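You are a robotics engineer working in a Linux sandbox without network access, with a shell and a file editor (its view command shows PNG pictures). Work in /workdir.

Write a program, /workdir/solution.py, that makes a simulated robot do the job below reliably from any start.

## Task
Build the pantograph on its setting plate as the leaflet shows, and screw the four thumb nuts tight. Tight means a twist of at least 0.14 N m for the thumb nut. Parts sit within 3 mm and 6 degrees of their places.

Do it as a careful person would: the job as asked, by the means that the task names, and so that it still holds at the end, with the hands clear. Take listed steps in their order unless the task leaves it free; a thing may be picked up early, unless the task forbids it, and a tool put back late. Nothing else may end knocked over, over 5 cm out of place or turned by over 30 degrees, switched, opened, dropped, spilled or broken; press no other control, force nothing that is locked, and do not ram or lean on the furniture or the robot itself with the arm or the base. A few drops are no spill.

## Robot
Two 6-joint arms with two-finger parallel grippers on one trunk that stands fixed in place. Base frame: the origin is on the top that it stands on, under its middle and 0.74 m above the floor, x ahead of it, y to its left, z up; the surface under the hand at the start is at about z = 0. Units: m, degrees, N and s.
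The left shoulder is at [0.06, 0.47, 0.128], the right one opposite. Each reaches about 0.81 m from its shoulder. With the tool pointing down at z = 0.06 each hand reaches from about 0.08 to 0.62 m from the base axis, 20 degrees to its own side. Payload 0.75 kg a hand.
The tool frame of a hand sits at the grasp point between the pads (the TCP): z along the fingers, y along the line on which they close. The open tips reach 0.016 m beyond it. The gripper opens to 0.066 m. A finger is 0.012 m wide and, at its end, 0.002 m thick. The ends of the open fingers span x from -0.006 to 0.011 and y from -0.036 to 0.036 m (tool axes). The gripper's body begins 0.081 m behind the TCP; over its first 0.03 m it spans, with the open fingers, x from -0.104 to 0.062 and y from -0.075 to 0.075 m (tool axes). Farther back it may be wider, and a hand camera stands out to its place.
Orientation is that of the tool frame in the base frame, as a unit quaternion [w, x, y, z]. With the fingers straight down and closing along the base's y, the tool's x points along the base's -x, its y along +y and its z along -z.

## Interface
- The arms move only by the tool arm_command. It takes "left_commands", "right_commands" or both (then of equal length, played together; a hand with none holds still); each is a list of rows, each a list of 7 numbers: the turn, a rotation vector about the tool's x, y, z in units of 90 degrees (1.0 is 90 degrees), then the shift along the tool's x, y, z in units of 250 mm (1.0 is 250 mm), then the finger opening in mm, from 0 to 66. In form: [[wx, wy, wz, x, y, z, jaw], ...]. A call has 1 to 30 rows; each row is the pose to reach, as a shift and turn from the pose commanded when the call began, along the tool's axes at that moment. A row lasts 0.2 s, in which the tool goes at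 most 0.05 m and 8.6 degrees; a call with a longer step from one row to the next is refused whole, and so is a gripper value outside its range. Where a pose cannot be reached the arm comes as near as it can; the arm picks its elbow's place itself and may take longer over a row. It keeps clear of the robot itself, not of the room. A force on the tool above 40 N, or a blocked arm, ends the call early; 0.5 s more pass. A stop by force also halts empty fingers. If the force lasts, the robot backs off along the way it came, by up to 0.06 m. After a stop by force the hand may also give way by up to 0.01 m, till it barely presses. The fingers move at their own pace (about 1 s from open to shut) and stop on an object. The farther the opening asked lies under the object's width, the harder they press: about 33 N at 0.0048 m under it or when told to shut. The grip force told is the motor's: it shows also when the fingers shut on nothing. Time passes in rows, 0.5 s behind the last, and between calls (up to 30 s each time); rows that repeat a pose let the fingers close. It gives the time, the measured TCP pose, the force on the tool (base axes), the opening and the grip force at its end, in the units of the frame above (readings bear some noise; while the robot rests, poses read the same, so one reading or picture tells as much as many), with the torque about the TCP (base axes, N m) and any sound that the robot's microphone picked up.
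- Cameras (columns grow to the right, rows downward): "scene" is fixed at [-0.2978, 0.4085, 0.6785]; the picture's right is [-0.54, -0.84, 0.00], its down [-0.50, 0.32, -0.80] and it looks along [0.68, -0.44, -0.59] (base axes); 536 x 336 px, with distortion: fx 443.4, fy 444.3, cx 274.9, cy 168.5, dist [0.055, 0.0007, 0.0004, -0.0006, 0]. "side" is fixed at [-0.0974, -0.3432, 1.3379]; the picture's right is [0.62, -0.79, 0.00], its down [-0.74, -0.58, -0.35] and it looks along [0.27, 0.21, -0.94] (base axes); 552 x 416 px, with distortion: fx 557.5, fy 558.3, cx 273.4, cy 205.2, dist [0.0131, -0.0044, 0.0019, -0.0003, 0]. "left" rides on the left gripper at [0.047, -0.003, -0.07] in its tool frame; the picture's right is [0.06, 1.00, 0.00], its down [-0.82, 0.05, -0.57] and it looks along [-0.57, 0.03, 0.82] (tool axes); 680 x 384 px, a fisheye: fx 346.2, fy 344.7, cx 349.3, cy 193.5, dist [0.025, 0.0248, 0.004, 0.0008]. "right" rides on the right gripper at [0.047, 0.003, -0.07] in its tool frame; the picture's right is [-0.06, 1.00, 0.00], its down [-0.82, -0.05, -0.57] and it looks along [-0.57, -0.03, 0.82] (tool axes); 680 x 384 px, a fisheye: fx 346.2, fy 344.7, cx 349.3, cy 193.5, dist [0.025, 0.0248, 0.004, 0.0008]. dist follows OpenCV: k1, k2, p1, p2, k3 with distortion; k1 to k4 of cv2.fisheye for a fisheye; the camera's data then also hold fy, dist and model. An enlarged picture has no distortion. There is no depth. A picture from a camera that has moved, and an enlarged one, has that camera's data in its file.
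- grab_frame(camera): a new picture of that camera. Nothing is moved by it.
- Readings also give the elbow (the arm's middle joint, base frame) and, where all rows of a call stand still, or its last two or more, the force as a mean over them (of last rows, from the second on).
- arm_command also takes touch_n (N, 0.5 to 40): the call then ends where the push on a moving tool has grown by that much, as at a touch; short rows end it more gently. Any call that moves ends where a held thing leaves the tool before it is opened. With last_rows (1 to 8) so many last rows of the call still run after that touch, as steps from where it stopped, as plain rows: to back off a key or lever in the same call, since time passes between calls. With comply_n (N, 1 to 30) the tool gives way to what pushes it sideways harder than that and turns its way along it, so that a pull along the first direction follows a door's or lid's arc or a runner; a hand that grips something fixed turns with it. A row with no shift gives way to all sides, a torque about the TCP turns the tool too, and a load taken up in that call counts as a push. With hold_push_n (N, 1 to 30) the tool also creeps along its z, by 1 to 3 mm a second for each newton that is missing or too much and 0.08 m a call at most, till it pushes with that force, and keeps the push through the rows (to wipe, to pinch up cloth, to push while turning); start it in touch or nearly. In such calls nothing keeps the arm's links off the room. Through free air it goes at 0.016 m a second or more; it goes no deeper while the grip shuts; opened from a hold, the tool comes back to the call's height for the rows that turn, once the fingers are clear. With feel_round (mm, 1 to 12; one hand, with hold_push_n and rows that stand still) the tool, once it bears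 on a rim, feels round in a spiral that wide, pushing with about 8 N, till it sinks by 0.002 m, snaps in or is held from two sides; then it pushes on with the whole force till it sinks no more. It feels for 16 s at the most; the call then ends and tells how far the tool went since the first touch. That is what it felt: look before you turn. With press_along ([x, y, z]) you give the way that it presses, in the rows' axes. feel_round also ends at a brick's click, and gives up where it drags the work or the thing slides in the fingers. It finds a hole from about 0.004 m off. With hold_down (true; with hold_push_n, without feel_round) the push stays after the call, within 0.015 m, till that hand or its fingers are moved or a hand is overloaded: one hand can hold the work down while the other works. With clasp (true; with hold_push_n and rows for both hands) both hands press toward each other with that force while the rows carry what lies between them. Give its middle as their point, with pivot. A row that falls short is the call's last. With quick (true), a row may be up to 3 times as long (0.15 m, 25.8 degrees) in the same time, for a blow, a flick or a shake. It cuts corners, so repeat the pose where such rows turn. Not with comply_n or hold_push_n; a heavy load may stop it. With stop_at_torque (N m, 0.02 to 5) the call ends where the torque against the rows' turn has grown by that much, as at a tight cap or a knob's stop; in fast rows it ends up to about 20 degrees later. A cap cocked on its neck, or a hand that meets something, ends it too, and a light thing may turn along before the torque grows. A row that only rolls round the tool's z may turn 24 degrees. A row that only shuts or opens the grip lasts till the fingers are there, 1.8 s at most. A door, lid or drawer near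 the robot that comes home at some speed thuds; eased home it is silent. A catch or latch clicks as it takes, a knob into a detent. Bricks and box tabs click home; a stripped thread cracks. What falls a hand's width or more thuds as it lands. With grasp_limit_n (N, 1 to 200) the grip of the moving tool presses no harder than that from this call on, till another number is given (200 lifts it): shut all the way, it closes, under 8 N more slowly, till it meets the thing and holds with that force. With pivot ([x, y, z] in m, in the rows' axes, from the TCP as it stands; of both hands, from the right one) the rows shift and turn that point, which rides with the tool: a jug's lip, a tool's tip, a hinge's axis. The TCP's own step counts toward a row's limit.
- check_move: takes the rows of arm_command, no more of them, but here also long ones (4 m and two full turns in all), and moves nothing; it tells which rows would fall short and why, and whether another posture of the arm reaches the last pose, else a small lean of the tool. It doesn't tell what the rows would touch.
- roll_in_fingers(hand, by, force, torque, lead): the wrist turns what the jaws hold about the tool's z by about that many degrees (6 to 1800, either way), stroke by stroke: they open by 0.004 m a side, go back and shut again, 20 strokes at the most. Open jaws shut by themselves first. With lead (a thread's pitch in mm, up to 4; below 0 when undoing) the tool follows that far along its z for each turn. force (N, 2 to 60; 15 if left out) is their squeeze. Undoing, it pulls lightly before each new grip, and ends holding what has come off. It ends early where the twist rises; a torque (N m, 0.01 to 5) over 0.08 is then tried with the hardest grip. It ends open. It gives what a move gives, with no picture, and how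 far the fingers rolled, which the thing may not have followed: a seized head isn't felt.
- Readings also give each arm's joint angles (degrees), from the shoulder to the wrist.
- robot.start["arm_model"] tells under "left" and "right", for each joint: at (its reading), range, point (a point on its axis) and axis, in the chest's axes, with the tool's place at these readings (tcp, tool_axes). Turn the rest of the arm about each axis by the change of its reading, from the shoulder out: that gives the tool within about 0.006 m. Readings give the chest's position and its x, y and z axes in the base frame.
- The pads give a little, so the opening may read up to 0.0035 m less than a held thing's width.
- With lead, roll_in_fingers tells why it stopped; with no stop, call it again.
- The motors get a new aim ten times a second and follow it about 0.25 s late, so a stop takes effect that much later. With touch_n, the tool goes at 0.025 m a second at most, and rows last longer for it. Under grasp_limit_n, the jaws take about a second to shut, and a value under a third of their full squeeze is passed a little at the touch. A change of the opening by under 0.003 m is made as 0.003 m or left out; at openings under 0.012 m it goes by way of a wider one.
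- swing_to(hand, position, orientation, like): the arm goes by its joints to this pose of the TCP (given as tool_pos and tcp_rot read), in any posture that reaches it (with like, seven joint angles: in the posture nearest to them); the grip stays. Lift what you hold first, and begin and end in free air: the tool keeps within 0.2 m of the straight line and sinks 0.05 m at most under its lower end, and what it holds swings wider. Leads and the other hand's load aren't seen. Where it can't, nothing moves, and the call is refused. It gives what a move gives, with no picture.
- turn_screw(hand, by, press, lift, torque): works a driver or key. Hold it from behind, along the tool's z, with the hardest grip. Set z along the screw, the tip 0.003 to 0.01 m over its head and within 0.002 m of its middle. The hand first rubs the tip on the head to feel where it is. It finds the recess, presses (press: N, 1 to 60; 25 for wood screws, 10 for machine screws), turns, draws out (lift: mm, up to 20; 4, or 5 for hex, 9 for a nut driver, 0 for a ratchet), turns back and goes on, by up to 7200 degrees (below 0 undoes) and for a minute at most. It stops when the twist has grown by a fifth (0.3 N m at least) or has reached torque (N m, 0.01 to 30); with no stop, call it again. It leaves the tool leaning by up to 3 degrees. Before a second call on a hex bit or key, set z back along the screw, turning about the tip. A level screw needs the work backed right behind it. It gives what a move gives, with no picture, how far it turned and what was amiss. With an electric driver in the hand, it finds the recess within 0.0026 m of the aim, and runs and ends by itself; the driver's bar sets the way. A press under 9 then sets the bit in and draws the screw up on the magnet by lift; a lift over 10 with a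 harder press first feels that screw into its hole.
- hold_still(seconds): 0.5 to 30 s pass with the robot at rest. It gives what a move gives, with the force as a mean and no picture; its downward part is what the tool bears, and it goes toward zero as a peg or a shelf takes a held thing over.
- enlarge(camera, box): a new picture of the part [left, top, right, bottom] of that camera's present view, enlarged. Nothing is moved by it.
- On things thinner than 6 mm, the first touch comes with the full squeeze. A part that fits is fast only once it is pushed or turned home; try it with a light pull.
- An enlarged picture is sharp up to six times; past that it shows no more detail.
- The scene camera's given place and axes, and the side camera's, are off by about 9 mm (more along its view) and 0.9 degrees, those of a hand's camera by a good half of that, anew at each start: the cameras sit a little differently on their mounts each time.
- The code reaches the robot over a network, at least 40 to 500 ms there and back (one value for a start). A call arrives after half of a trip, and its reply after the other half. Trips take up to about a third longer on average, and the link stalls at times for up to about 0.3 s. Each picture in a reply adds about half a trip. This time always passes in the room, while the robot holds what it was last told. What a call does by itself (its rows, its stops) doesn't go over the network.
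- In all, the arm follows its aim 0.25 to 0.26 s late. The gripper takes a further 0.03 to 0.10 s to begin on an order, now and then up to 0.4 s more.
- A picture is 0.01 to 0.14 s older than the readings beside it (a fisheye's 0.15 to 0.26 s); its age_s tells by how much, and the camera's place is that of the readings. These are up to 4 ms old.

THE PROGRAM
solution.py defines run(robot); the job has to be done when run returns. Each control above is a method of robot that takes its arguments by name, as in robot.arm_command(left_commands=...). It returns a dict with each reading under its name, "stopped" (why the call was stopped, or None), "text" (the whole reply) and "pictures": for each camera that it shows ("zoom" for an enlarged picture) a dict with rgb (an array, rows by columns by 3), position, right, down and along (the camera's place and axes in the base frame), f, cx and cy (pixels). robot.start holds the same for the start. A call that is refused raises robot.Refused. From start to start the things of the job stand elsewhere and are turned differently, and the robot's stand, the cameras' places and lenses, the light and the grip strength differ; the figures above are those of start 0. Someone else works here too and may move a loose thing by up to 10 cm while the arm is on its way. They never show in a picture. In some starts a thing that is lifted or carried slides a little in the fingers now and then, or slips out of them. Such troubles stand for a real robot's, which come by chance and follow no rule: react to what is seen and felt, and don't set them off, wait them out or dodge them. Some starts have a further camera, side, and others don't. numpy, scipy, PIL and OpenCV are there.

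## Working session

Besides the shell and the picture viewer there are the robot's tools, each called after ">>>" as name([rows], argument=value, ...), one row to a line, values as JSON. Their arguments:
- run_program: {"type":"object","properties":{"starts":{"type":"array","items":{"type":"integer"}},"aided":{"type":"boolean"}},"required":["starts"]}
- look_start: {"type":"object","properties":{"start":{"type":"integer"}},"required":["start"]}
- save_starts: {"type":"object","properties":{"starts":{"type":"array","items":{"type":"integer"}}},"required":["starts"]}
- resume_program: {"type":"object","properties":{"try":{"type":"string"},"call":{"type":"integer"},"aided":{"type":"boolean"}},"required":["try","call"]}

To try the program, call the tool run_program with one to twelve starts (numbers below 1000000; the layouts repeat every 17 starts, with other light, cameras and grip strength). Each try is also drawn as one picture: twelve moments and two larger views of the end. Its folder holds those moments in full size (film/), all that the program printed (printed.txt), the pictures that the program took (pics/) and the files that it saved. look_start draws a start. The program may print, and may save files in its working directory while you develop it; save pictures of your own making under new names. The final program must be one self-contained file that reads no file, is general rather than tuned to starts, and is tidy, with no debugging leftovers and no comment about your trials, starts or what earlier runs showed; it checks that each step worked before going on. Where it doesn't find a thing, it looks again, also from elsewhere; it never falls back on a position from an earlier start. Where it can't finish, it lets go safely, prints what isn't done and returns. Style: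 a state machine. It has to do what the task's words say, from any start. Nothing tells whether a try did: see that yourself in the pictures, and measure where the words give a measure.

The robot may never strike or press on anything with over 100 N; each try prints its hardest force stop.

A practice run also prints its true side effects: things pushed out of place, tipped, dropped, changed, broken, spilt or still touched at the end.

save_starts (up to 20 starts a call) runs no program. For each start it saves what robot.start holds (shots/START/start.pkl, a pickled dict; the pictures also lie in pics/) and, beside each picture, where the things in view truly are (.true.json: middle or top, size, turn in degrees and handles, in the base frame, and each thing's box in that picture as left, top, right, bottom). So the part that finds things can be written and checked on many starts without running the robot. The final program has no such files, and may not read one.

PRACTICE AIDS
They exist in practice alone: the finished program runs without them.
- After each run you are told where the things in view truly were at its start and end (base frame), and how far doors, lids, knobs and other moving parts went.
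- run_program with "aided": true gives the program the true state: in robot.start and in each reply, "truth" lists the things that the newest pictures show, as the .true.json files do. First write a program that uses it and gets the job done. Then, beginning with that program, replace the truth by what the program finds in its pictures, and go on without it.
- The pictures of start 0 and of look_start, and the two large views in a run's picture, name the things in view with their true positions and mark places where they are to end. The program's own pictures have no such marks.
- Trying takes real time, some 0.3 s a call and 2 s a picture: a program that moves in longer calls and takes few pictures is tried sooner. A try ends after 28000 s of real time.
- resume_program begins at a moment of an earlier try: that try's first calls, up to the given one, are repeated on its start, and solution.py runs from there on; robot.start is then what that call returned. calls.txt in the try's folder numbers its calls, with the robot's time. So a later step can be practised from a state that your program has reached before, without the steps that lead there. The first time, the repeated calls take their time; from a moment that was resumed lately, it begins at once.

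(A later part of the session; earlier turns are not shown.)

```bash
cd /workdir; cat src/s30_models.py src/s35_hand.py src/s38_kinds.py src/s45_calibrate.py src/s50_finding.py
```

```text
# ---------------------------------------------------------------- the kit, in millimetres
# All places are given in the plate's frame: origin in the middle of its top, x away from the
# robot, y to the left.

TABLE, BOARD, RAILS = -21 * MM, -12 * MM, 10 * MM
WALL = -0.65
JOINTS = {"pivot": (-83.85, 150), "A": (0, 75), "B": (83.85, 0), "C": (0, -75),
          "D": (-83.85, 0), "pencil": (-83.85, -150)}
POCKETS = "ABCD"
SIDES = np.array([(1, 0, 0), (-1, 0, 0), (0, 1, 0), (0, -1, 0)])


def fittings_shape():
    """The pivot and the rails that carry the bars."""
    shape = Shape(5 * MM)
    for x in (-41.2, 41.2):
        shape.box((x - 3.5, 215, -12), (x + 3.5, 396, 10), None, None)
    shape.cylinder(*JOINTS["pivot"], 0, 10, 12, YELLOWER, None)
    shape.cylinder(*JOINTS["pivot"], 10, 21, 3.5, None)
    return shape


def setting_shape():
    """What stands fast: the fittings, the plate with its pockets and drawing, and the board."""
    shape = fittings_shape()
    shape.box((-110, -175, -10), (110, 175, 0), LIGHTER)
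    shape.box((-149.4, -409.4, -21), (149.4, 409.4, -12), None, None)
    for out in SIDES:
        along = np.cross(UP, out)
        for name in POCKETS:
            middle = np.r_[JOINTS[name], 0] + 11.5 * out
            shape.mark_line(middle - 10.4 * along, middle + 10.4 * along, -out, DARKER, 3 * MM)
        a, b = ((out + k * along + UP) * (150, 410, -12.6) for k in (-1, 1))
        shape.mark_line(a, b, -out, BLUER, 9 * MM)
    for ends in (("pivot", "A"), "AB", "BC", ("C", "pencil"), "AD", "DC"):
        a, b = (np.r_[JOINTS[name], 0.0] for name in ends)
        along = unit(b - a)
        shape.mark_line(a + 24 * along, b - 24 * along, np.cross(UP, along), STROKE, 2 * MM)
    return shape


def post_shape():
    shape = Shape(1.5 * MM)
    shape.box((-10.9, -10.9, 1.2), (10.9, 10.9, 16), BLACKER)
    shape.box((-9.5, -9.5, 0), (9.5, 9.5, 1.2), None, None)
    shape.cylinder(0, 0, 16, 29.4, 3.5, ANY, None)
    shape.cylinder(0, 0, 29.4, 37.2, 2.4, ANY, None)
    shape.mark_circle(0, 0, 38.3, 1.5, ANY)
    return shape


def nut_shape():
    shape = Shape(1.5 * MM)
    shape.cylinder(0, 0, 3.0, 11.2, 12.2, YELLOWER, None)
    shape.cylinder(0, 0, 0, 3.0, 6.9, ANY)
    for z, facing in ((11.2, 1), (0, -1)):
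        shape.mark_circle(0, 0, z, 2.9, ANY, facing, count=32)
    return shape


def bar_shape(half, holes, pencil=None):
    shape = Shape(3 * MM)
    shape.box((-half, -9, 0), (half, 9, 7), None, None)
    for z, facing in ((7, 1), (0, -1)):
        for out in SIDES:
            a, b = ((out + k * np.cross(UP, out) + UP) * (half, 9, z) for k in (-1, 1))
            shape.mark_line(a, b, -out, ANY, facing=facing)
        for x in holes:
            shape.mark_circle(x, 0, z, 4.05, ANY, facing)
    for x in np.arange(holes[0], half - 12, 14.0625):
        if np.abs(x - np.array(holes)).min() > 1:
            shape.mark_line((x, -4, 7), (x, 4, 7), (1, 0, 0), STROKE)
    if pencil:
        shape.cylinder(pencil, 0, 7, 14.5, 6.35, YELLOWER, None)
        shape.cylinder(pencil, 0, 14.5, 40, 3.5, REDDER, None)
        shape.cylinder(pencil, 0, -15.5, 0, 2, None)
    return shape


FITTINGS, SETTING = fittings_shape(), setting_shape()
# A finger as the hand camera sees it, in the tool frame, with y counted from its pad outward.
FINGER = np.array([(-28.4, 7.2, -60), (-12.2, 2.84, -14), (-1.65, -0.13, 16), (8.25, -0.13, 16),
                   (8.25, 1.88, 16), (14.4, 14.8, -14), (18.7, 23.8, -35), (20.5, 60, -35),
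                   (-40, 60, -60)])


def finger_outline(opening, side):
    return (FINGER * MM + [0, opening / 2, 0]) * [1, side, 1]


def fingers_shape(opening):
    shape = Shape(1.5 * MM)
    for side in (-1, 1):
        corners = finger_outline(opening, side) / MM
        for i, j, inside in ((1, 2, (0.3, side, 0)), (2, 3, (0, side, 0)), (4, 5, (-1, -0.3 * side, 0))):
            a, b = corners[i], corners[j]
            shape.mark_line(0.95 * a + 0.05 * b, 0.05 * a + 0.95 * b, inside, DARKER,
                            length(b - a) / 20 * MM, facing=-1)
    return shape


def hand_points(opening):
    """Points on the fingers, the gripper's body and its camera, in the tool frame."""
    points = []
    for back in (0, 6, 12, 20, 30, 42, 55, 75):
        thick = min(2 + 0.43 * back, 24) if back < 50 else 38
        for x in np.linspace(min(-1.7 - 0.35 * back, -6), 8.3 + 0.2 * back, 3):
            points += [(x, side * (opening / MM / 2 + y), 16 - back) for side in (-1, 1) for y in (0, thick)]
    for z in (-81, -115):
        points += [(x, y, z) for x in (-40, 0, 30) for y in (-75, -40, 0, 40, 75)]
        points += [(x, y, z) for x in (-104, -75, 62) for y in (-40, 0, 40)]
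    points += [(x, y, z) for x in (-40, 40) for y in (-50, 50) for z in (-170, -230)]
    points += [(x, y, z) for x, z in ((35, -64), (66, -68)) for y in (-22, 22)]
    return np.array(points) * MM
def grasp_pose(x, z, yaw, lean, rise):
    """Tool pose in a part's frame with the ends of the pads at (x, 0, z); higher if it leans."""
    z += rise * abs(np.sin(np.radians(2 * lean)))
    return hand_down((x * MM, 0, z * MM), yaw, lean) @ shift(z=-11 * MM)


class Kind:
    """A sort of part: its shape, the turns that leave it alike, how it rests and how it is held."""

    def __init__(self, name, shape, middle, width, likes, rests, grips):
        self.name, self.shape = name, shape
        self.middle, self.width = np.array([0, 0, middle * MM]), width * MM
        self.likes, self.rests = turn("z", np.array(likes, float)), np.array(rests)
        self.opening = self.width + 12 * MM
        self.grasps = np.array([grasp for grasp, _ in grips])
        self.grasp_costs = np.array([cost for _, cost in grips])
        self.points = shape.hull()
        self.radius = length(self.points - self.middle).max()
        self.is_bar = self.radius > 0.05


LEANS = (0, 5, -5, 10, -10, 20, -20, 30, -30, 40, -40, 50, -50, 60, -60, 75, -75, 90, -90)
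POST = Kind("post", post_shape(), 10, 22, (0, 90, 180, 270),
            [np.eye(4), shift(-0.01, 0, 0.011) @ turn("y", 90)],
            [(grasp_pose(0, 13, 0, lean, 2.5), abs(lean) / 60) for lean in LEANS])
NUT = Kind("nut", nut_shape(), 6.7, 24, np.arange(0, 360, 15),
           [np.eye(4), shift(-0.007, 0, 0.0122) @ turn("y", 90)],
           [(grasp_pose(0, 7.2, 0, lean, 4), abs(lean) / 60) for lean in LEANS]
           + [(grasp_pose(0, 4, 0, lean, -4), 1) for lean in (130, -130, 140, -140, 180)])


def bar_kind(name, half, holes, pencil, places, rest):
    holds = [(4, lean, abs(lean) / 30) for lean in (0, 5, -5, 10, -10, 18, -18, 26, -26)]
    holds += [(6.2, lean, 0.5 + abs(lean) / 30) for lean in (0, 8, -8)]
    grips = [(grasp_pose(x, z, yaw, lean, 4), cost + more + 0.3 * (x * np.cos(np.radians(yaw)) > 0))
             for x, cost in places for yaw in (0, 180) for z, lean, more in holds]
    kind = Kind(name, bar_shape(half, holes, pencil), 3.5, 18, (0,) if pencil else (0, 180), [rest], grips)
    kind.holes = holes
    return kind


LONG_BAR = bar_kind("long bar", 123.3, (-112.5, 0, 112.5), None, [(26, 0)], np.eye(4))
SHORT_BAR = bar_kind("short bar", 67.1, (-56.25, 56.25), None, [(0, 0), (22, 0.5)], np.eye(4))
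PENCIL_BAR = bar_kind("pencil bar", 123.3, (-112.5, 0), 112.5, [(26, 0), (-26, 0.6), (58, 0.8)],
                      shift(z=8.1 * MM) @ turn("y", -3.76))
BARS = (LONG_BAR, SHORT_BAR, PENCIL_BAR)
# ---------------------------------------------------------------- finding the plate

# Tool places (x, y toward the arm's own side, z) with yaw, pitch and sway for calibrating an arm.
TOUR = ((-0.07, 0.04, 0.24, 0, 15, 0), (-0.12, 0.06, 0.11, -10, -12, 0),
        (-0.05, 0.23, 0.15, -80, -20, 0), (-0.04, 0.09, 0.13, -55, 10, 22),
        (0.02, 0.07, 0.13, -150, 15, 0), (-0.03, 0.04, 0.12, -70, 0, -22),
        (-0.03, 0.02, 0.14, 70, 15, 0), (-0.01, 0.04, 0.065, -20, 10, 0))


def sight_setting(arm, view, others=(), doubt=0):
    """Fit plate and board in a picture and, if that is borne out, calibrate the arm further by it.

    doubt is 2 when their place is unknown, 1 when the camera's is still rough, else 0.
    """
    starts = [np.eye(4)]
    if doubt == 2:
        places = [shift(x, y) for x in (-0.05, 0.05) for y in (-0.08, 0.0, 0.08)]
        starts = [best_pose(view, SETTING, scatter(T, T, spread((2, 2, 9), (30, 35, 8)), 2000), 30) for T in places]
    fits = []
    for T in starts:
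        if doubt:
            T = best_pose(view, SETTING, scatter(T, view.pose, spread(2.5, 8), 2000), 20)
            T = best_pose(view, SETTING, scatter(T, view.pose, spread(1.0, 4), 1000), 10)
        fits.append(fit_shape([view], SETTING, T, (12, 12, 8, 6, 4, 3, 2, 2)[0 if doubt else 3:], others,
                              (T, view.pose, spread(1.0, 4) * (5 if doubt else 1))))
    fit = max(fits, key=lambda fit: fit.merit)
    if fit.support < 0.65 or fit.count < 80:
        return False
    arm.calibration.add("plate", view.q, view, fit)
    return True


def sight_fingers(arm):
    """Fit the open fingers, seen against the plate, to learn how the camera sits to them."""
    shape = fingers_shape(arm.width)
    corners = np.vstack([finger_outline(arm.width + 0.016, side)[1:6] for side in (-1, 1)])
    view = arm.look(apply(arm.tool, corners))
    view.hidden[:] = 0
    T = best_pose(view, shape, scatter(arm.tool, arm.tool, spread(0.5, 2.5), 2000), 10)
    fit = fit_shape([view], shape, T, (8, 6, 4, 3, 2, 2), prior=(T, np.eye(4), spread(1.5, 5)))
    if fit.support > 0.7:
        arm.calibration.add("fingers", arm.q, view, fit)
    return fit.support > 0.7


def calibrate(arm, first_stop):
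    """Take an arm's camera round the plate; gives the pictures, each with its true pose."""
    side, views, sightings = arm.side, [], arm.calibration.sightings
    for x, y, z, yaw, pitch, sway in TOUR:
        T = hand_down((x, side * y, z), side * yaw, pitch, side * sway)
        arm.swing(T if views else first_stop @ T)
        views.append(arm.look())
        known = len(sightings["plate"])
        if not sight_setting(arm, views[-1], doubt=(known < 1) + (known < 5)) and not known:
            raise Mishap(f"the {arm.name} camera does not see the plate")
    if not sight_fingers(arm):
        arm.swing(hand_down((-0.02, side * 0.06, 0.07), side * 20, 10))
        if not sight_fingers(arm):
            raise Mishap(f"the {arm.name} camera does not see its fingers")
    for index, view in enumerate(views):
        arm.update(view)
        sightings["plate"] = [row for row in sightings["plate"] if row[0] is not view.q]
        sight_setting(arm, view)
    if len(sightings["plate"]) < 6:
        raise Mishap(f"the {arm.name} camera saw the plate too seldom")
    return [arm.update(view) for view in views]


def find_leaflet(views):
    """Pose of the foot of the leaflet, which leans behind the board, by its outline."""
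    shape, whiter = Shape(12 * MM), (-0.55, -0.15, 0.82)
    shape.mark_line((-16, -210, 2), (-16, 210, 2), (1, 0, 0), whiter, 25 * MM)
    for side in (-1, 1):
        for end, look in (((170, 210 * side, 2), whiter), ((90, 210 * side, 180), LIGHTER)):
            shape.mark_line((0, 210 * side, 2), end, (0, -side, 0), look)
    rows = shape.edges(UP)

    def best(poses, mrad):
        return poses[sum(score_poses(view, poses, rows, pixels(view, mrad), 0.1) for view in views).argmax()]

    x, y = np.meshgrid(np.arange(0.175, 0.24, 0.008), np.arange(-0.2, 0.2, 0.005))
    T = best(shift(x.ravel(), y.ravel(), TABLE), 20)
    return best(scatter(T, T, spread((0, 0, 1.2), (4, 4, 0)), 500), 10)
# ---------------------------------------------------------------- finding loose parts

def ground(points):
    """Height of the plate, board or table under these places."""
    x, y = np.abs(points[..., 0]), np.abs(points[..., 1])
    return np.where((x < 0.11) & (y < 0.175), 0, np.where((x < 0.15) & (y < 0.41), BOARD, TABLE))


def disc(diameter):
    return cv2.getStructuringElement(cv2.MORPH_ELLIPSE, (diameter, diameter))


def ground_map(view, cell):
    """A grid of places on the ground, their pixel places, and which of them the picture shows."""
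    x, y = np.meshgrid(np.arange(-0.39, 0.33, cell), np.arange(-0.63, 0.63, cell), indexing="ij")
    points = np.stack([x, y, x], -1)
    points[..., 2] = ground(points)
    uv = view.project(points)
    return points, uv, view.shows(uv) & (angle_between(view.pose[:3, 3] - points, UP) < 52)


def board_tint(view):
    """Log red over blue of the board, against which this camera's colours are judged."""
    points, uv, seen = ground_map(view, 6 * MM)
    colour = sample(view.log_colour(1), uv)[seen & (points[..., 2] == BOARD)]
    return np.median(colour[:, 0] - colour[:, 2])


def notice(view, kind, known):
    """Places of blobs of a post's or nut's colour and size that no known (shape, pose) explains."""
    cell = 1.5 * MM
    points, uv, seen = ground_map(view, cell)
    colour = sample(view.log_colour(pixels(view, 2)), uv)
    warmth, light = colour[..., 0] - colour[..., 2] - view.tint, colour[..., 2].copy()
    for level, share in ((0, 0.6), (BOARD, 1.0), (TABLE, 0.65)):
        region = seen & (points[..., 2] == level)
        if region.any():
            light[region] -= np.percentile(light[region], 65) + np.log(share)
    if kind is NUT:
        mask = (warmth > 0.62) | ((light > 0.6) & (points[..., 2] == BOARD))
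    else:
        mask = (light < -0.1) & (warmth > 0.02) & (warmth < 0.36) & (3 * warmth - light > 0.42)
    mask = cv2.morphologyEx((mask & seen).astype(np.uint8), cv2.MORPH_OPEN, disc(2))
    mask = fill_holes(cv2.morphologyEx(mask, cv2.MORPH_CLOSE, disc(5)))
    cells = np.nonzero(mask)
    for shape, T in known:
        back = inverse(T)
        mask[cells] &= ~shape.covers(apply(back, points[cells]), apply(back, view.pose[:3, 3]), 1.5 * MM)
    depth = cv2.distanceTransform(mask, cv2.DIST_L2, 5) * cell
    places = []
    while depth.max() > 5 * MM:
        peak = np.unravel_index(depth.argmax(), depth.shape)
        away = length(points[..., :2] - points[peak][:2])
        if depth[peak] < 20 * MM:
            ray = uv[(away < 16 * MM) & (depth > 0.6 * depth[peak])].mean(0)
            places.append(view.on_level(ray, points[peak][2] + kind.middle[2]))
        depth[away < max(24 * MM, 2 * depth[peak])] = 0
    return places


def fill_holes(mask):
    outlines, _ = cv2.findContours(mask, cv2.RETR_EXTERNAL, cv2.CHAIN_APPROX_SIMPLE)
    return cv2.drawContours(mask, outlines, -1, 1, cv2.FILLED)


def recognise(view, kind, point, count):
    """The best (score, pose) pairs of a post or nut near a point, from all ways that it may lie."""
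    eye = view.pose[:3, 3]
    far = length(point - eye)
    frame = pose(turn_onto(UP, point - eye), point)
    half, reach, bins = 50, 13, 16
    grid = np.stack(np.meshgrid(*[np.arange(-half, half + 1) * MM] * 2, [0.0]), -1)[:, :, 0]
    uv = view.project(apply(frame, grid))
    patch = sample(view.log_colour(pixels(view, 0.6 * MM / far * 1000)), uv)
    looks = np.array([ANY, BLACKER, YELLOWER, DARKER])
    dx, dy = (cv2.Sobel(patch, cv2.CV_32F, *order) / 3 for order in ((1, 0), (0, 1)))
    turns = np.arange(bins)[:, None, None, None] * 2 * np.pi / bins
    steps = dx * np.cos(turns) + dy * np.sin(turns)
    across = length(np.roll(steps, bins // 4, 0))
    strength = edge_strength(0 * steps, 0 * steps, steps, looks[:, None, None, None]) - 0.7 * across
    strength = np.tanh(np.maximum(strength, 0) / 0.2).reshape(-1, *patch.shape[:2])
    maps = np.array([np.where(view.shows(uv), (m + cv2.dilate(m, disc(3))) / 2, 0.2) for m in strength])
    windows = np.lib.stride_tricks.sliding_window_view(maps, (2 * reach + 1,) * 2, (1, 2))
    found = []
    for tilt in np.arange(0, 181, 10):
        sector = 360 / len(kind.likes)
        for side in np.linspace(0, sector, int(sector * np.sin(np.radians(tilt)) / 12) + 1, endpoint=False):
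            facing = turn("y", 180 - tilt) @ turn("z", side) @ pose(p=-kind.middle)
            rows = kind.shape.edges(apply(inverse(facing), [0, 0, -far]))
            size, rows = len(rows), rows[::len(rows) // 80 + 1]
            look = length(rows[:, None, 9:] - looks).argmin(1)
            poses = turn("z", np.arange(0, 360, 10)) @ facing
            places, normals = project_edges(Pinhole(far), poses, rows)
            ij = np.clip(np.rint(places / MM).astype(int) + half - reach, 0, 2 * (half - reach))
            which = look * bins + np.rint(heading(normals) / 360 * bins).astype(int) % bins
            scores = windows[which, ij[..., 1], ij[..., 0]].mean(1)
            scores = (scores - 0.45) * np.sqrt(size)
            scores[apply(frame @ poses, kind.points)[..., 2].min(1) < point[2] - 0.02] = -np.inf
            roll, y, x = np.unravel_index(scores.argmax(), scores.shape)
            found.append((scores.max(), frame @ shift((x - reach) * MM, (y - reach) * MM) @ poses[roll]))
    return sorted(found, key=lambda pair: -pair[0])[:count]


class Pinhole:
    """A camera on the z axis, this far before the origin, that draws at full size there."""

    def __init__(self, far):
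        self.far = far

    def project(self, points):
        return points[..., :2] * self.far / (self.far + points[..., 2:])


def hovering(kind, T):
    """How far a part's lowest place is over the ground; below zero it would be sunk into it."""
    points = apply(T, kind.points)
    return min(SETTING.gap(points).min(), points[:, 2].min() - TABLE)


def at_rest(kind, T):
    """T laid flat on the ground, if it nearly lies so."""
    floors = (T @ kind.likes[:, None] @ inverse(kind.rests)).reshape(-1, 4, 4)
    floor, middle = floors[floors[:, 2, 2].argmax()], apply(T, kind.middle)
    level = pose(turn_onto(floor[:3, 2], UP), middle) @ pose(p=-middle)
    foot = (level @ floor)[:3, 3]
    flat = raised(level @ T, ground(foot) - foot[2])
    alike = angle_between(floor[:3, 2], UP) < 6 and abs(ground(foot) - foot[2]) < 2.5 * MM
    return flat if alike and hovering(kind, flat) > -0.5 * MM else T


def locate(views, kind, point, others):
    """The fit of a post or nut near a point that pictures from two sides bear out best."""
    def merit(fit):
        return fit.merit - 6 * max(-hovering(kind, fit.T) / MM - 1.5, 0)

    trials = []
    for view, other in (views, views[::-1]):
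        for _, T in recognise(view, kind, point, 8):
            ray = unit(apply(T, kind.middle) - view.pose[:3, 3])
            poses = pose(p=np.outer(np.r_[0, -21:22:1.5] * MM, ray)) @ T
            trials.append(fit_shape(views, kind.shape, best_pose(other, kind.shape, poses, 8), (8, 6, 4), others))
    fits = [fit_shape(views, kind.shape, fit.T, (4, 3, 3, 3), others) for fit in sorted(trials, key=merit)[-5:]]
    return max(fits, key=merit)


def notice_holes(view):
    """Pixel places of dark round spots with wood all round them."""
    cell = 1.25 * MM
    points = ground_map(view, cell)[0]
    points[..., 2] = RAILS + 7 * MM
    uv = view.project(points)
    colour = sample(view.log_colour(0.8), uv)
    red = np.where(view.shows(uv), colour[..., 0], 0).astype(np.float32)
    ring = np.zeros((11, 11), np.uint8)
    cv2.circle(ring, (5, 5), 5, 1)
    warmth = cv2.erode(colour[..., 0] - colour[..., 2] - np.float32(view.tint), ring)
    depth = cv2.erode(red, ring) - cv2.blur(red, (3, 3))
    peaks = (depth > 0.12) & (depth >= cv2.dilate(depth, disc(13))) & (warmth > 0.1) & (red > 0)
    return uv[peaks][np.argsort(-depth[peaks])[:25]]


def fit_bar(views, kind, T, others, scales=(12, 8, 6, 4, 3, 3)):
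    return fit_shape(views, kind.shape, T, scales, others, (T, np.eye(4), spread((1.0, 6, 6), 12)))


def overlap(kind, T, other, place):
    """Whether two bars would lie along each other."""
    inside = other.shape.gap(apply(inverse(place) @ T, kind.points)) < 8 * MM
    return inside.mean() > 0.35


def find_bars(views, others):
    """(kind, pose) of all bars that the pictures show, found by their pairs of holes."""
    holes = [(view, notice_holes(view)) for view in views]
    guesses = []
    for level in (17 * MM, 6 * MM, -8 * MM):
        points = np.vstack([view.on_level(uv, level) for view, uv in holes])
        for i, j in np.argwhere(np.abs(length(points[:, None] - points) - 0.1125) < 6 * MM):
            middle = pose(p=(points[i] + points[j]) / 2) @ turn("z", heading(points[j] - points[i]))
            guesses += [(kind, middle @ shift(-(kind.holes[0] + 56.25) * MM, 0, -7 * MM)) for kind in BARS]
    fits = []
    for kind in BARS:
        poses = np.array([T for other, T in guesses if other is kind]).reshape(-1, 4, 4)
        if not len(poses):
            continue
        rows = kind.shape.edges(UP)[::2]
        scores = sum(score_poses(view, poses, rows, pixels(view, 7)) for view in views)
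        for _ in range(8):
            T = poses[scores.argmax()]
            fits.append((kind, fit_bar(views, kind, T, others)))
            scores[(length(poses[:, :3, 3] - T[:3, 3]) < 0.02) & (poses[:, :3, 0] @ T[:3, 0] > 0.98)] = 0
    bars = []
    for kind, fit in sorted(fits, key=lambda pair: (0.6 - pair[1].support) * pair[1].count):
        if fit.support > 0.62 and not any(overlap(kind, fit.T, *bar) or overlap(*bar, kind, fit.T) for bar in bars):
            bars.append((kind, fit.T))
    return bars
```

```bash
cd /workdir; cat src/s60_space.py src/s65_scene.py src/s70_plan.py src/s75_skills.py
```

```text
# ---------------------------------------------------------------- free space

def robot_shape():
    """The robot's pole and the feet of its arms, in the base frame."""
    shape = Shape(1.0)
    shape.cylinder(0, 0, 0, 800, 60, None)
    for y in (-470, 470):
        shape.cylinder(60, y, 0, 25, 112, None)
        shape.cylinder(60, y, 0, 170, 65, None)
    return shape


def leaflet_slab():
    """The leaning leaflet with its foot, in a frame that leans with it."""
    shape = Shape(1.0)
    shape.box((-12, -220, -30), (80, 220, 300), None)
    return shape


def gaps(points, obstacles, enough=0.06, floor=TABLE):
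    """How far each point is from the table, the wall and the (shape, pose) obstacles."""
    flat = points.reshape(-1, 3)
    gap = np.minimum((flat[:, 1:] - [WALL, floor]).min(-1), enough)
    for shape, T in obstacles:
        local = apply(inverse(T), flat)
        near = ((local > shape.low - enough) & (local < shape.high + enough)).all(-1)
        if near.any():
            gap[near] = np.minimum(gap[near], shape.gap(local[near]))
    return gap.reshape(points.shape[:-1])


def travel(arm, T, obstacles, load=np.zeros((0, 3))):
    """Take the tool up, across by its joints and down to T, on a low way that clears everything."""
    hand = hand_points(max(arm.width, arm.jaw))
    points = np.vstack([hand, load])
    margin = np.r_[np.clip(0.02 - 0.15 * hand[:, 2], 0.018, 0.03), np.full(len(load), 0.016)]
    end = arm.joints_for(T)
    ends = np.array([arm.tool, arm.calibration.tool(end)])
    spare = (gaps(apply(ends, points), obstacles) - margin).min(-1)
    ways = [[end]]
    for level in (0.075, 0.105, 0.15):
        up, over = (arm.joints_for(raised(P, max(level - P[2, 3], 0))) for P in (arm.tool, T))
        ways += [[up, end], [over, end], [up, over, end]]
        ways += [[up, (up + over) / 2 + draw * np.array([0, -1, 1.2, 0, -0.2, 0]), over, end]
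                 for draw in (4, 10, 22)]
    for way in ways:
        path = np.vstack([np.vstack([arm.joint_path(a, b), b]) for a, b in zip([arm.q, *way], way)])[:-1]
        tools = arm.calibration.tool(path)
        away = length(tools[:, None, :3, 3] - ends[:, :3, 3])
        needed = np.minimum((spare + 0.3 * away).min(-1) - 0.006, 0)
        clear = (gaps(apply(tools, points), obstacles) - margin).min(-1) > needed
        if clear.all() and arm.elbow_gap(path[1:]).min(initial=1) > 0.006:
            return arm.follow(path)
    raise NoWay(f"no free way for the {arm.name} arm")


def viewpoints(arm, points, far, obstacles):
    """Tool poses from which the hand camera sees points ahead of the fingers, with their costs."""
    yaw, pitch = (a.ravel() for a in np.meshgrid(np.arange(-180, 180, 20), (-30, -15, 0, 15, 30)))
    T = hand_down(np.zeros(3), yaw, pitch)
    mount = arm.calibration.mount()
    T[:, :3, 3] = points.mean(0) - apply(T, mount[:3, 3] + far * np.array([-0.29, 0, 0.957]))
    cost = arm.strain(T) + (pitch / 40) ** 2 + length(arm.calibration.joints(T) - arm.q) / 200
    free = np.isfinite(cost) & (gaps(apply(T, hand_points(arm.WIDEST)), obstacles).min(-1) > 0.02)
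    T, cost = T[free], cost[free]
    seen = arm.sees(T, points)
    for shape, place in obstacles[1:]:
        back = inverse(place)
        for row, eye in zip(seen, apply(back @ T, mount[:3, 3])):
            row &= ~shape.covers(apply(back, points), eye, 0)
    return T, cost + 4 * (1 - seen.mean(-1))
# ---------------------------------------------------------------- what lies where

class Part:
    """A part at its last known pose; job names its place once it sits there."""

    def __init__(self, kind, T):
        self.kind, self.T = kind, T
        self.job, self.failures = None, 0

    @property
    def middle(self):
        return apply(self.T, self.kind.middle)

    @property
    def points(self):
        return apply(self.T, self.kind.points)


class Scene:
    """All that the pictures have shown so far."""

    def __init__(self):
        self.fixtures = [(SETTING, np.eye(4))]
        self.parts, self.phantoms = [], []

    def loose(self, kind):
        return [part for part in self.parts if part.kind is kind and not part.job]

    def obstacles(self, but=None):
        return self.fixtures + [(part.kind.shape, part.T) for part in self.parts if part is not but]

    def occluders(self, but=None):
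        """(shape, pose, margin) of what may hide some edges of a part."""
        near = [part for part in self.parts if part is not but
                and (not but or length(part.middle - but.middle) < 0.07 + part.kind.radius + but.kind.radius)]
        return [(SETTING, np.eye(4), -0.5 * MM)] + [(part.kind.shape, part.T, 0.3 * MM) for part in near]

    def in_view(self, view, points):
        """Which points a picture shows from well above, with nothing known before them."""
        eye = view.pose[:3, 3]
        seen = view.shows(view.project(points), 15) & (angle_between(eye - points, UP) < 46)
        for shape, T in self.fixtures[1:]:
            seen &= ~shape.covers(apply(inverse(T), points), apply(inverse(T), eye), 0)
        return seen

    def take_in(self, view):
        """Add the posts and nuts that a wide picture shows, and forget those that are gone."""
        known = [(FITTINGS, np.eye(4))] + self.fixtures[1:]
        known += [(part.kind.shape, part.T) for part in self.parts if part.job or part.kind.is_bar]
        for kind in (POST, NUT):
            places = notice(view, kind, known)
            for part in self.loose(kind):
                if (not lies_near(part.middle, places, 0.014) and self.in_view(view, part.points).all()
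                        and recognise(view, kind, part.middle, 1)[0][0] < LIKENESS):
                    self.parts.remove(part)
            for place in places:
                if lies_near(place, [part.middle for part in self.loose(kind)] + self.phantoms, 0.014):
                    continue
                score, T = recognise(view, kind, place, 1)[0]
                found = Part(kind, T)
                taken = [part.middle for part in self.parts if not part.kind.is_bar]
                if score > LIKENESS and not lies_near(found.middle, taken, 0.014):
                    self.parts.append(found)

    def take_in_bars(self, views):
        """Add the loose bars that wide pictures show, in place of those known there before."""
        seated = [part for part in self.parts if part.job and part.kind.is_bar]
        for kind, T in find_bars(views, [(part.kind.shape, part.T, 0.3 * MM) for part in seated]):
            same = [part for part in self.parts if part.kind.is_bar and overlap(kind, T, part.kind, part.T)]
            if not any(part.job for part in same):
                self.parts = [part for part in self.parts if part not in same] + [Part(kind, T)]


LIKENESS = 2.5


def lies_near(point, places, reach):
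    return any(length((place - point)[:2]) < reach for place in places)
# ---------------------------------------------------------------- planning

class Job:
    """A part's place in the pantograph; depth is how far above it the part is still free."""

    def __init__(self, name, kind, joints, z, depth):
        self.name, self.kind, self.depth = name, kind, depth * MM
        ends = np.array([JOINTS[joint] for joint in joints]) * MM
        self.seat = shift(*ends.mean(0), z * MM) @ turn("z", heading(ends[-1] - ends[0]))
        self.part, self.tries = None, 0


def leaflet_jobs():
    """The steps of the leaflet in their order."""
    return ([Job(f"post {name}", POST, name, -6, 6) for name in "BACD"]
            + [Job("long bar", LONG_BAR, ("pivot", "B"), 10, 22.5),
               Job("short bar D-C", SHORT_BAR, "DC", 10, 22.5),
               Job("short bar A-D", SHORT_BAR, "AD", 17, 15.5),
               Job("pencil bar", PENCIL_BAR, ("B", "pencil"), 17, 15.5)]
            + [Job(f"nut {name}", NUT, name, 24, 8.5) for name in "CBDA"])


class Leg:
    """One carry: by which arm, with the tool where on the part, and to what pose of the part."""

    def __init__(self, arm, like, grasp, goal, final):
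        self.arm, self.like, self.grasp, self.goal, self.final = arm, like, grasp, goal, final


def hold_cost(arm, tools, opening, obstacles):
    """What it costs an arm to stand at tool poses with its fingers round a part; inf if it can't."""
    cost = np.full(tools.shape[:-2], np.inf)
    able = (tools[..., 2, 2] < -0.55) & (np.abs(tools[..., 2, 1]) < 0.6)
    cost[able] = (arm.strain(tools[able]) + (tools[able][:, 2, 1] / 0.4) ** 2
                  + 0.3 * np.minimum(arm.strain(raised(tools[able], 0.04)), 3))
    able = np.isfinite(cost)
    hand = hand_points(opening)
    back = 0.016 - hand[:, 2]
    spare = gaps(apply(tools[able], hand), obstacles, 0.03) - np.minimum(0.1 * back, 0.012)
    tight = np.clip(1 - spare[:, back > 0].min(-1) / (6 * MM), 0, 1)
    cost[able] += np.where(spare.min(-1) > 0.3 * MM, 3 * tight ** 2, np.inf)
    return cost


def grasp_costs(arms, kind, T, obstacles, likes):
    """Costs of holding a part at T, by [like, arm, grasp]."""
    tools = (T @ likes)[:, None] @ kind.grasps
    return np.stack([hold_cost(arm, tools, kind.opening, obstacles) + kind.grasp_costs for arm in arms], 1)


def seat_costs(arms, job, obstacles):
    """Costs of holding a part in its place; a nut has to be held straight, to be turned."""
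    costs = grasp_costs(arms, job.kind, job.seat, obstacles, job.kind.likes)
    if job.kind is NUT:
        lean = angle_between(NUT.grasps[:, :3, 2], -UP)
        costs += np.where(lean < 11, lean / 4, np.inf)
    return costs


def resting_places(kind, obstacles):
    """Poses in which a part can be set down on level, free ground beside the plate."""
    x, y = (a.ravel() for a in np.meshgrid(np.arange(-0.27, 0.1, 0.02), np.arange(-0.4, 0.41, 0.02)))
    spots = np.stack([x, y, ground(np.stack([x, y], -1))], -1)
    spots = spots[spots[:, 2] < 0]
    spots = spots[np.argsort(length(spots - (-0.18, 0, TABLE)))]
    things = [(FITTINGS, np.eye(4))] + obstacles[1:]
    places = []
    for index, rest in enumerate(kind.rests[:1 if kind is POST else None]):
        for yaw in np.arange(0, 360 if index else 360 / len(kind.likes), 15 if kind.is_bar else 30):
            T = pose(p=spots) @ turn("z", yaw) @ rest
            points = apply(T, kind.points)
            rim = points[:, :, None] + (15 if index else 6) * MM * SIDES
            free = (ground(rim) == spots[:, None, None, 2]).all((1, 2))
            free &= gaps(points, things, 0.04, floor=-1).min(-1) > 0.035
            for _ in range(4 if kind.is_bar else 12):
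                if free.any():
                    places.append(T[free.argmax()])
                    free &= length(spots - spots[free.argmax()]) > 0.065
    return places


def plan(arms, part, job, obstacles):
    """The first leg of the cheapest way for a part to its place, with new grips on the way."""
    kind, regrip = part.kind, 3.0
    first = grasp_costs(arms, kind, part.T, obstacles, kind.likes)
    goals, costs = [job.seat], [seat_costs(arms, job, obstacles).min(0)]
    if (first.min(0) + costs[0]).min() > regrip + 1:
        places = resting_places(kind, obstacles)
        goals += places
        costs += [grasp_costs(arms, kind, T, obstacles, kind.likes[::len(kind.likes) // 8 or 1]).min(0)
                  for T in places]
    costs = np.array(costs)
    legs = (costs[:, None] + costs).min((-1, -2)) + regrip
    to_go = np.r_[0, np.full(len(goals) - 1, np.inf)]
    for _ in range(3):
        to_go = np.minimum(to_go, (legs + to_go).min(-1))
    total = first.min(0) + costs + to_go[:, None, None]
    if not np.isfinite(total.min()):
        raise Mishap(f"no way to take the {kind.name} to its place")
    goal, arm, grasp = np.unravel_index(total.argmin(), total.shape)
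    return Leg(arms[arm], kind.likes[first[:, arm, grasp].argmin()], kind.grasps[grasp], goals[goal], goal == 0)
# ---------------------------------------------------------------- looking and handling

def ball(middle, radius):
    return middle + radius * np.vstack([np.eye(3), -np.eye(3)])


def way_out(tool):
    """The steepest way up in the plane of the pads."""
    return unit(UP - tool[:3, 1] * tool[2, 1])


def backed_off(tool, far):
    return pose(p=far * way_out(tool)) @ tool


def park(arm, scene):
    rest = arm.chain.joints(hand_down((0.30, arm.side * 0.50, 0.25), 0))
    if np.abs(rest - arm.q).max() > 5:
        arm.jaw = arm.WIDEST
        travel(arm, arm.calibration.tool(rest), scene.obstacles())


def look_from(arm, scene, points, far, earlier=()):
    """Bring the camera to see these points, if it can from another side than earlier pictures."""
    tools, cost = viewpoints(arm, points, far, scene.obstacles())
    sight = (tools @ arm.calibration.mount())[:, :3, 3] - points.mean(0)
    for view in earlier:
        cost += np.maximum(35 - angle_between(sight, view.pose[:3, 3] - points.mean(0)), 0) / 8
    arm.jaw = arm.WIDEST
    for index in np.argsort(cost)[:6]:
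        try:
            return travel(arm, tools[index], scene.obstacles())
        except NoWay:
            continue
    raise NoWay(f"the {arm.name} camera cannot get a view")


def picture_of(arm, part):
    """A wide picture of a bar, or an enlarged one of a small part."""
    return arm.look(None if part.kind.is_bar else ball(part.middle, part.kind.radius + 0.008))


def refit(views, part, scene, frame, sigmas):
    """Fit a part that can only have moved a little, in the axes of a frame, from its known pose."""
    shape, others = part.kind.shape, scene.occluders(part)
    prior = (part.T, inverse(part.T) @ frame, sigmas)
    starts = [part.T, best_pose(views[0], shape, scatter(part.T, frame, sigmas, 1500), 8, others)]
    fits = [fit_shape(views, shape, T, (10, 8, 6, 4, 3, 3), others, prior) for T in starts]
    return max(fits, key=lambda fit: fit.merit)


def sight_plate(view, scene):
    """Where a wide picture shows the plate: it may have slid, and the arm may be a little off."""
    others, sigmas = scene.occluders()[1:], spread((0.15, 0.15, 0.6), (2.5, 2.5, 0.6))
    fit = fit_shape([view], SETTING, np.eye(4), (16, 12, 8, 6, 4, 3, 2, 2), others, (np.eye(4), np.eye(4), sigmas))
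    if fit.support < 0.5:
        raise Mishap("the plate is not where it was")
    return fit.T
```

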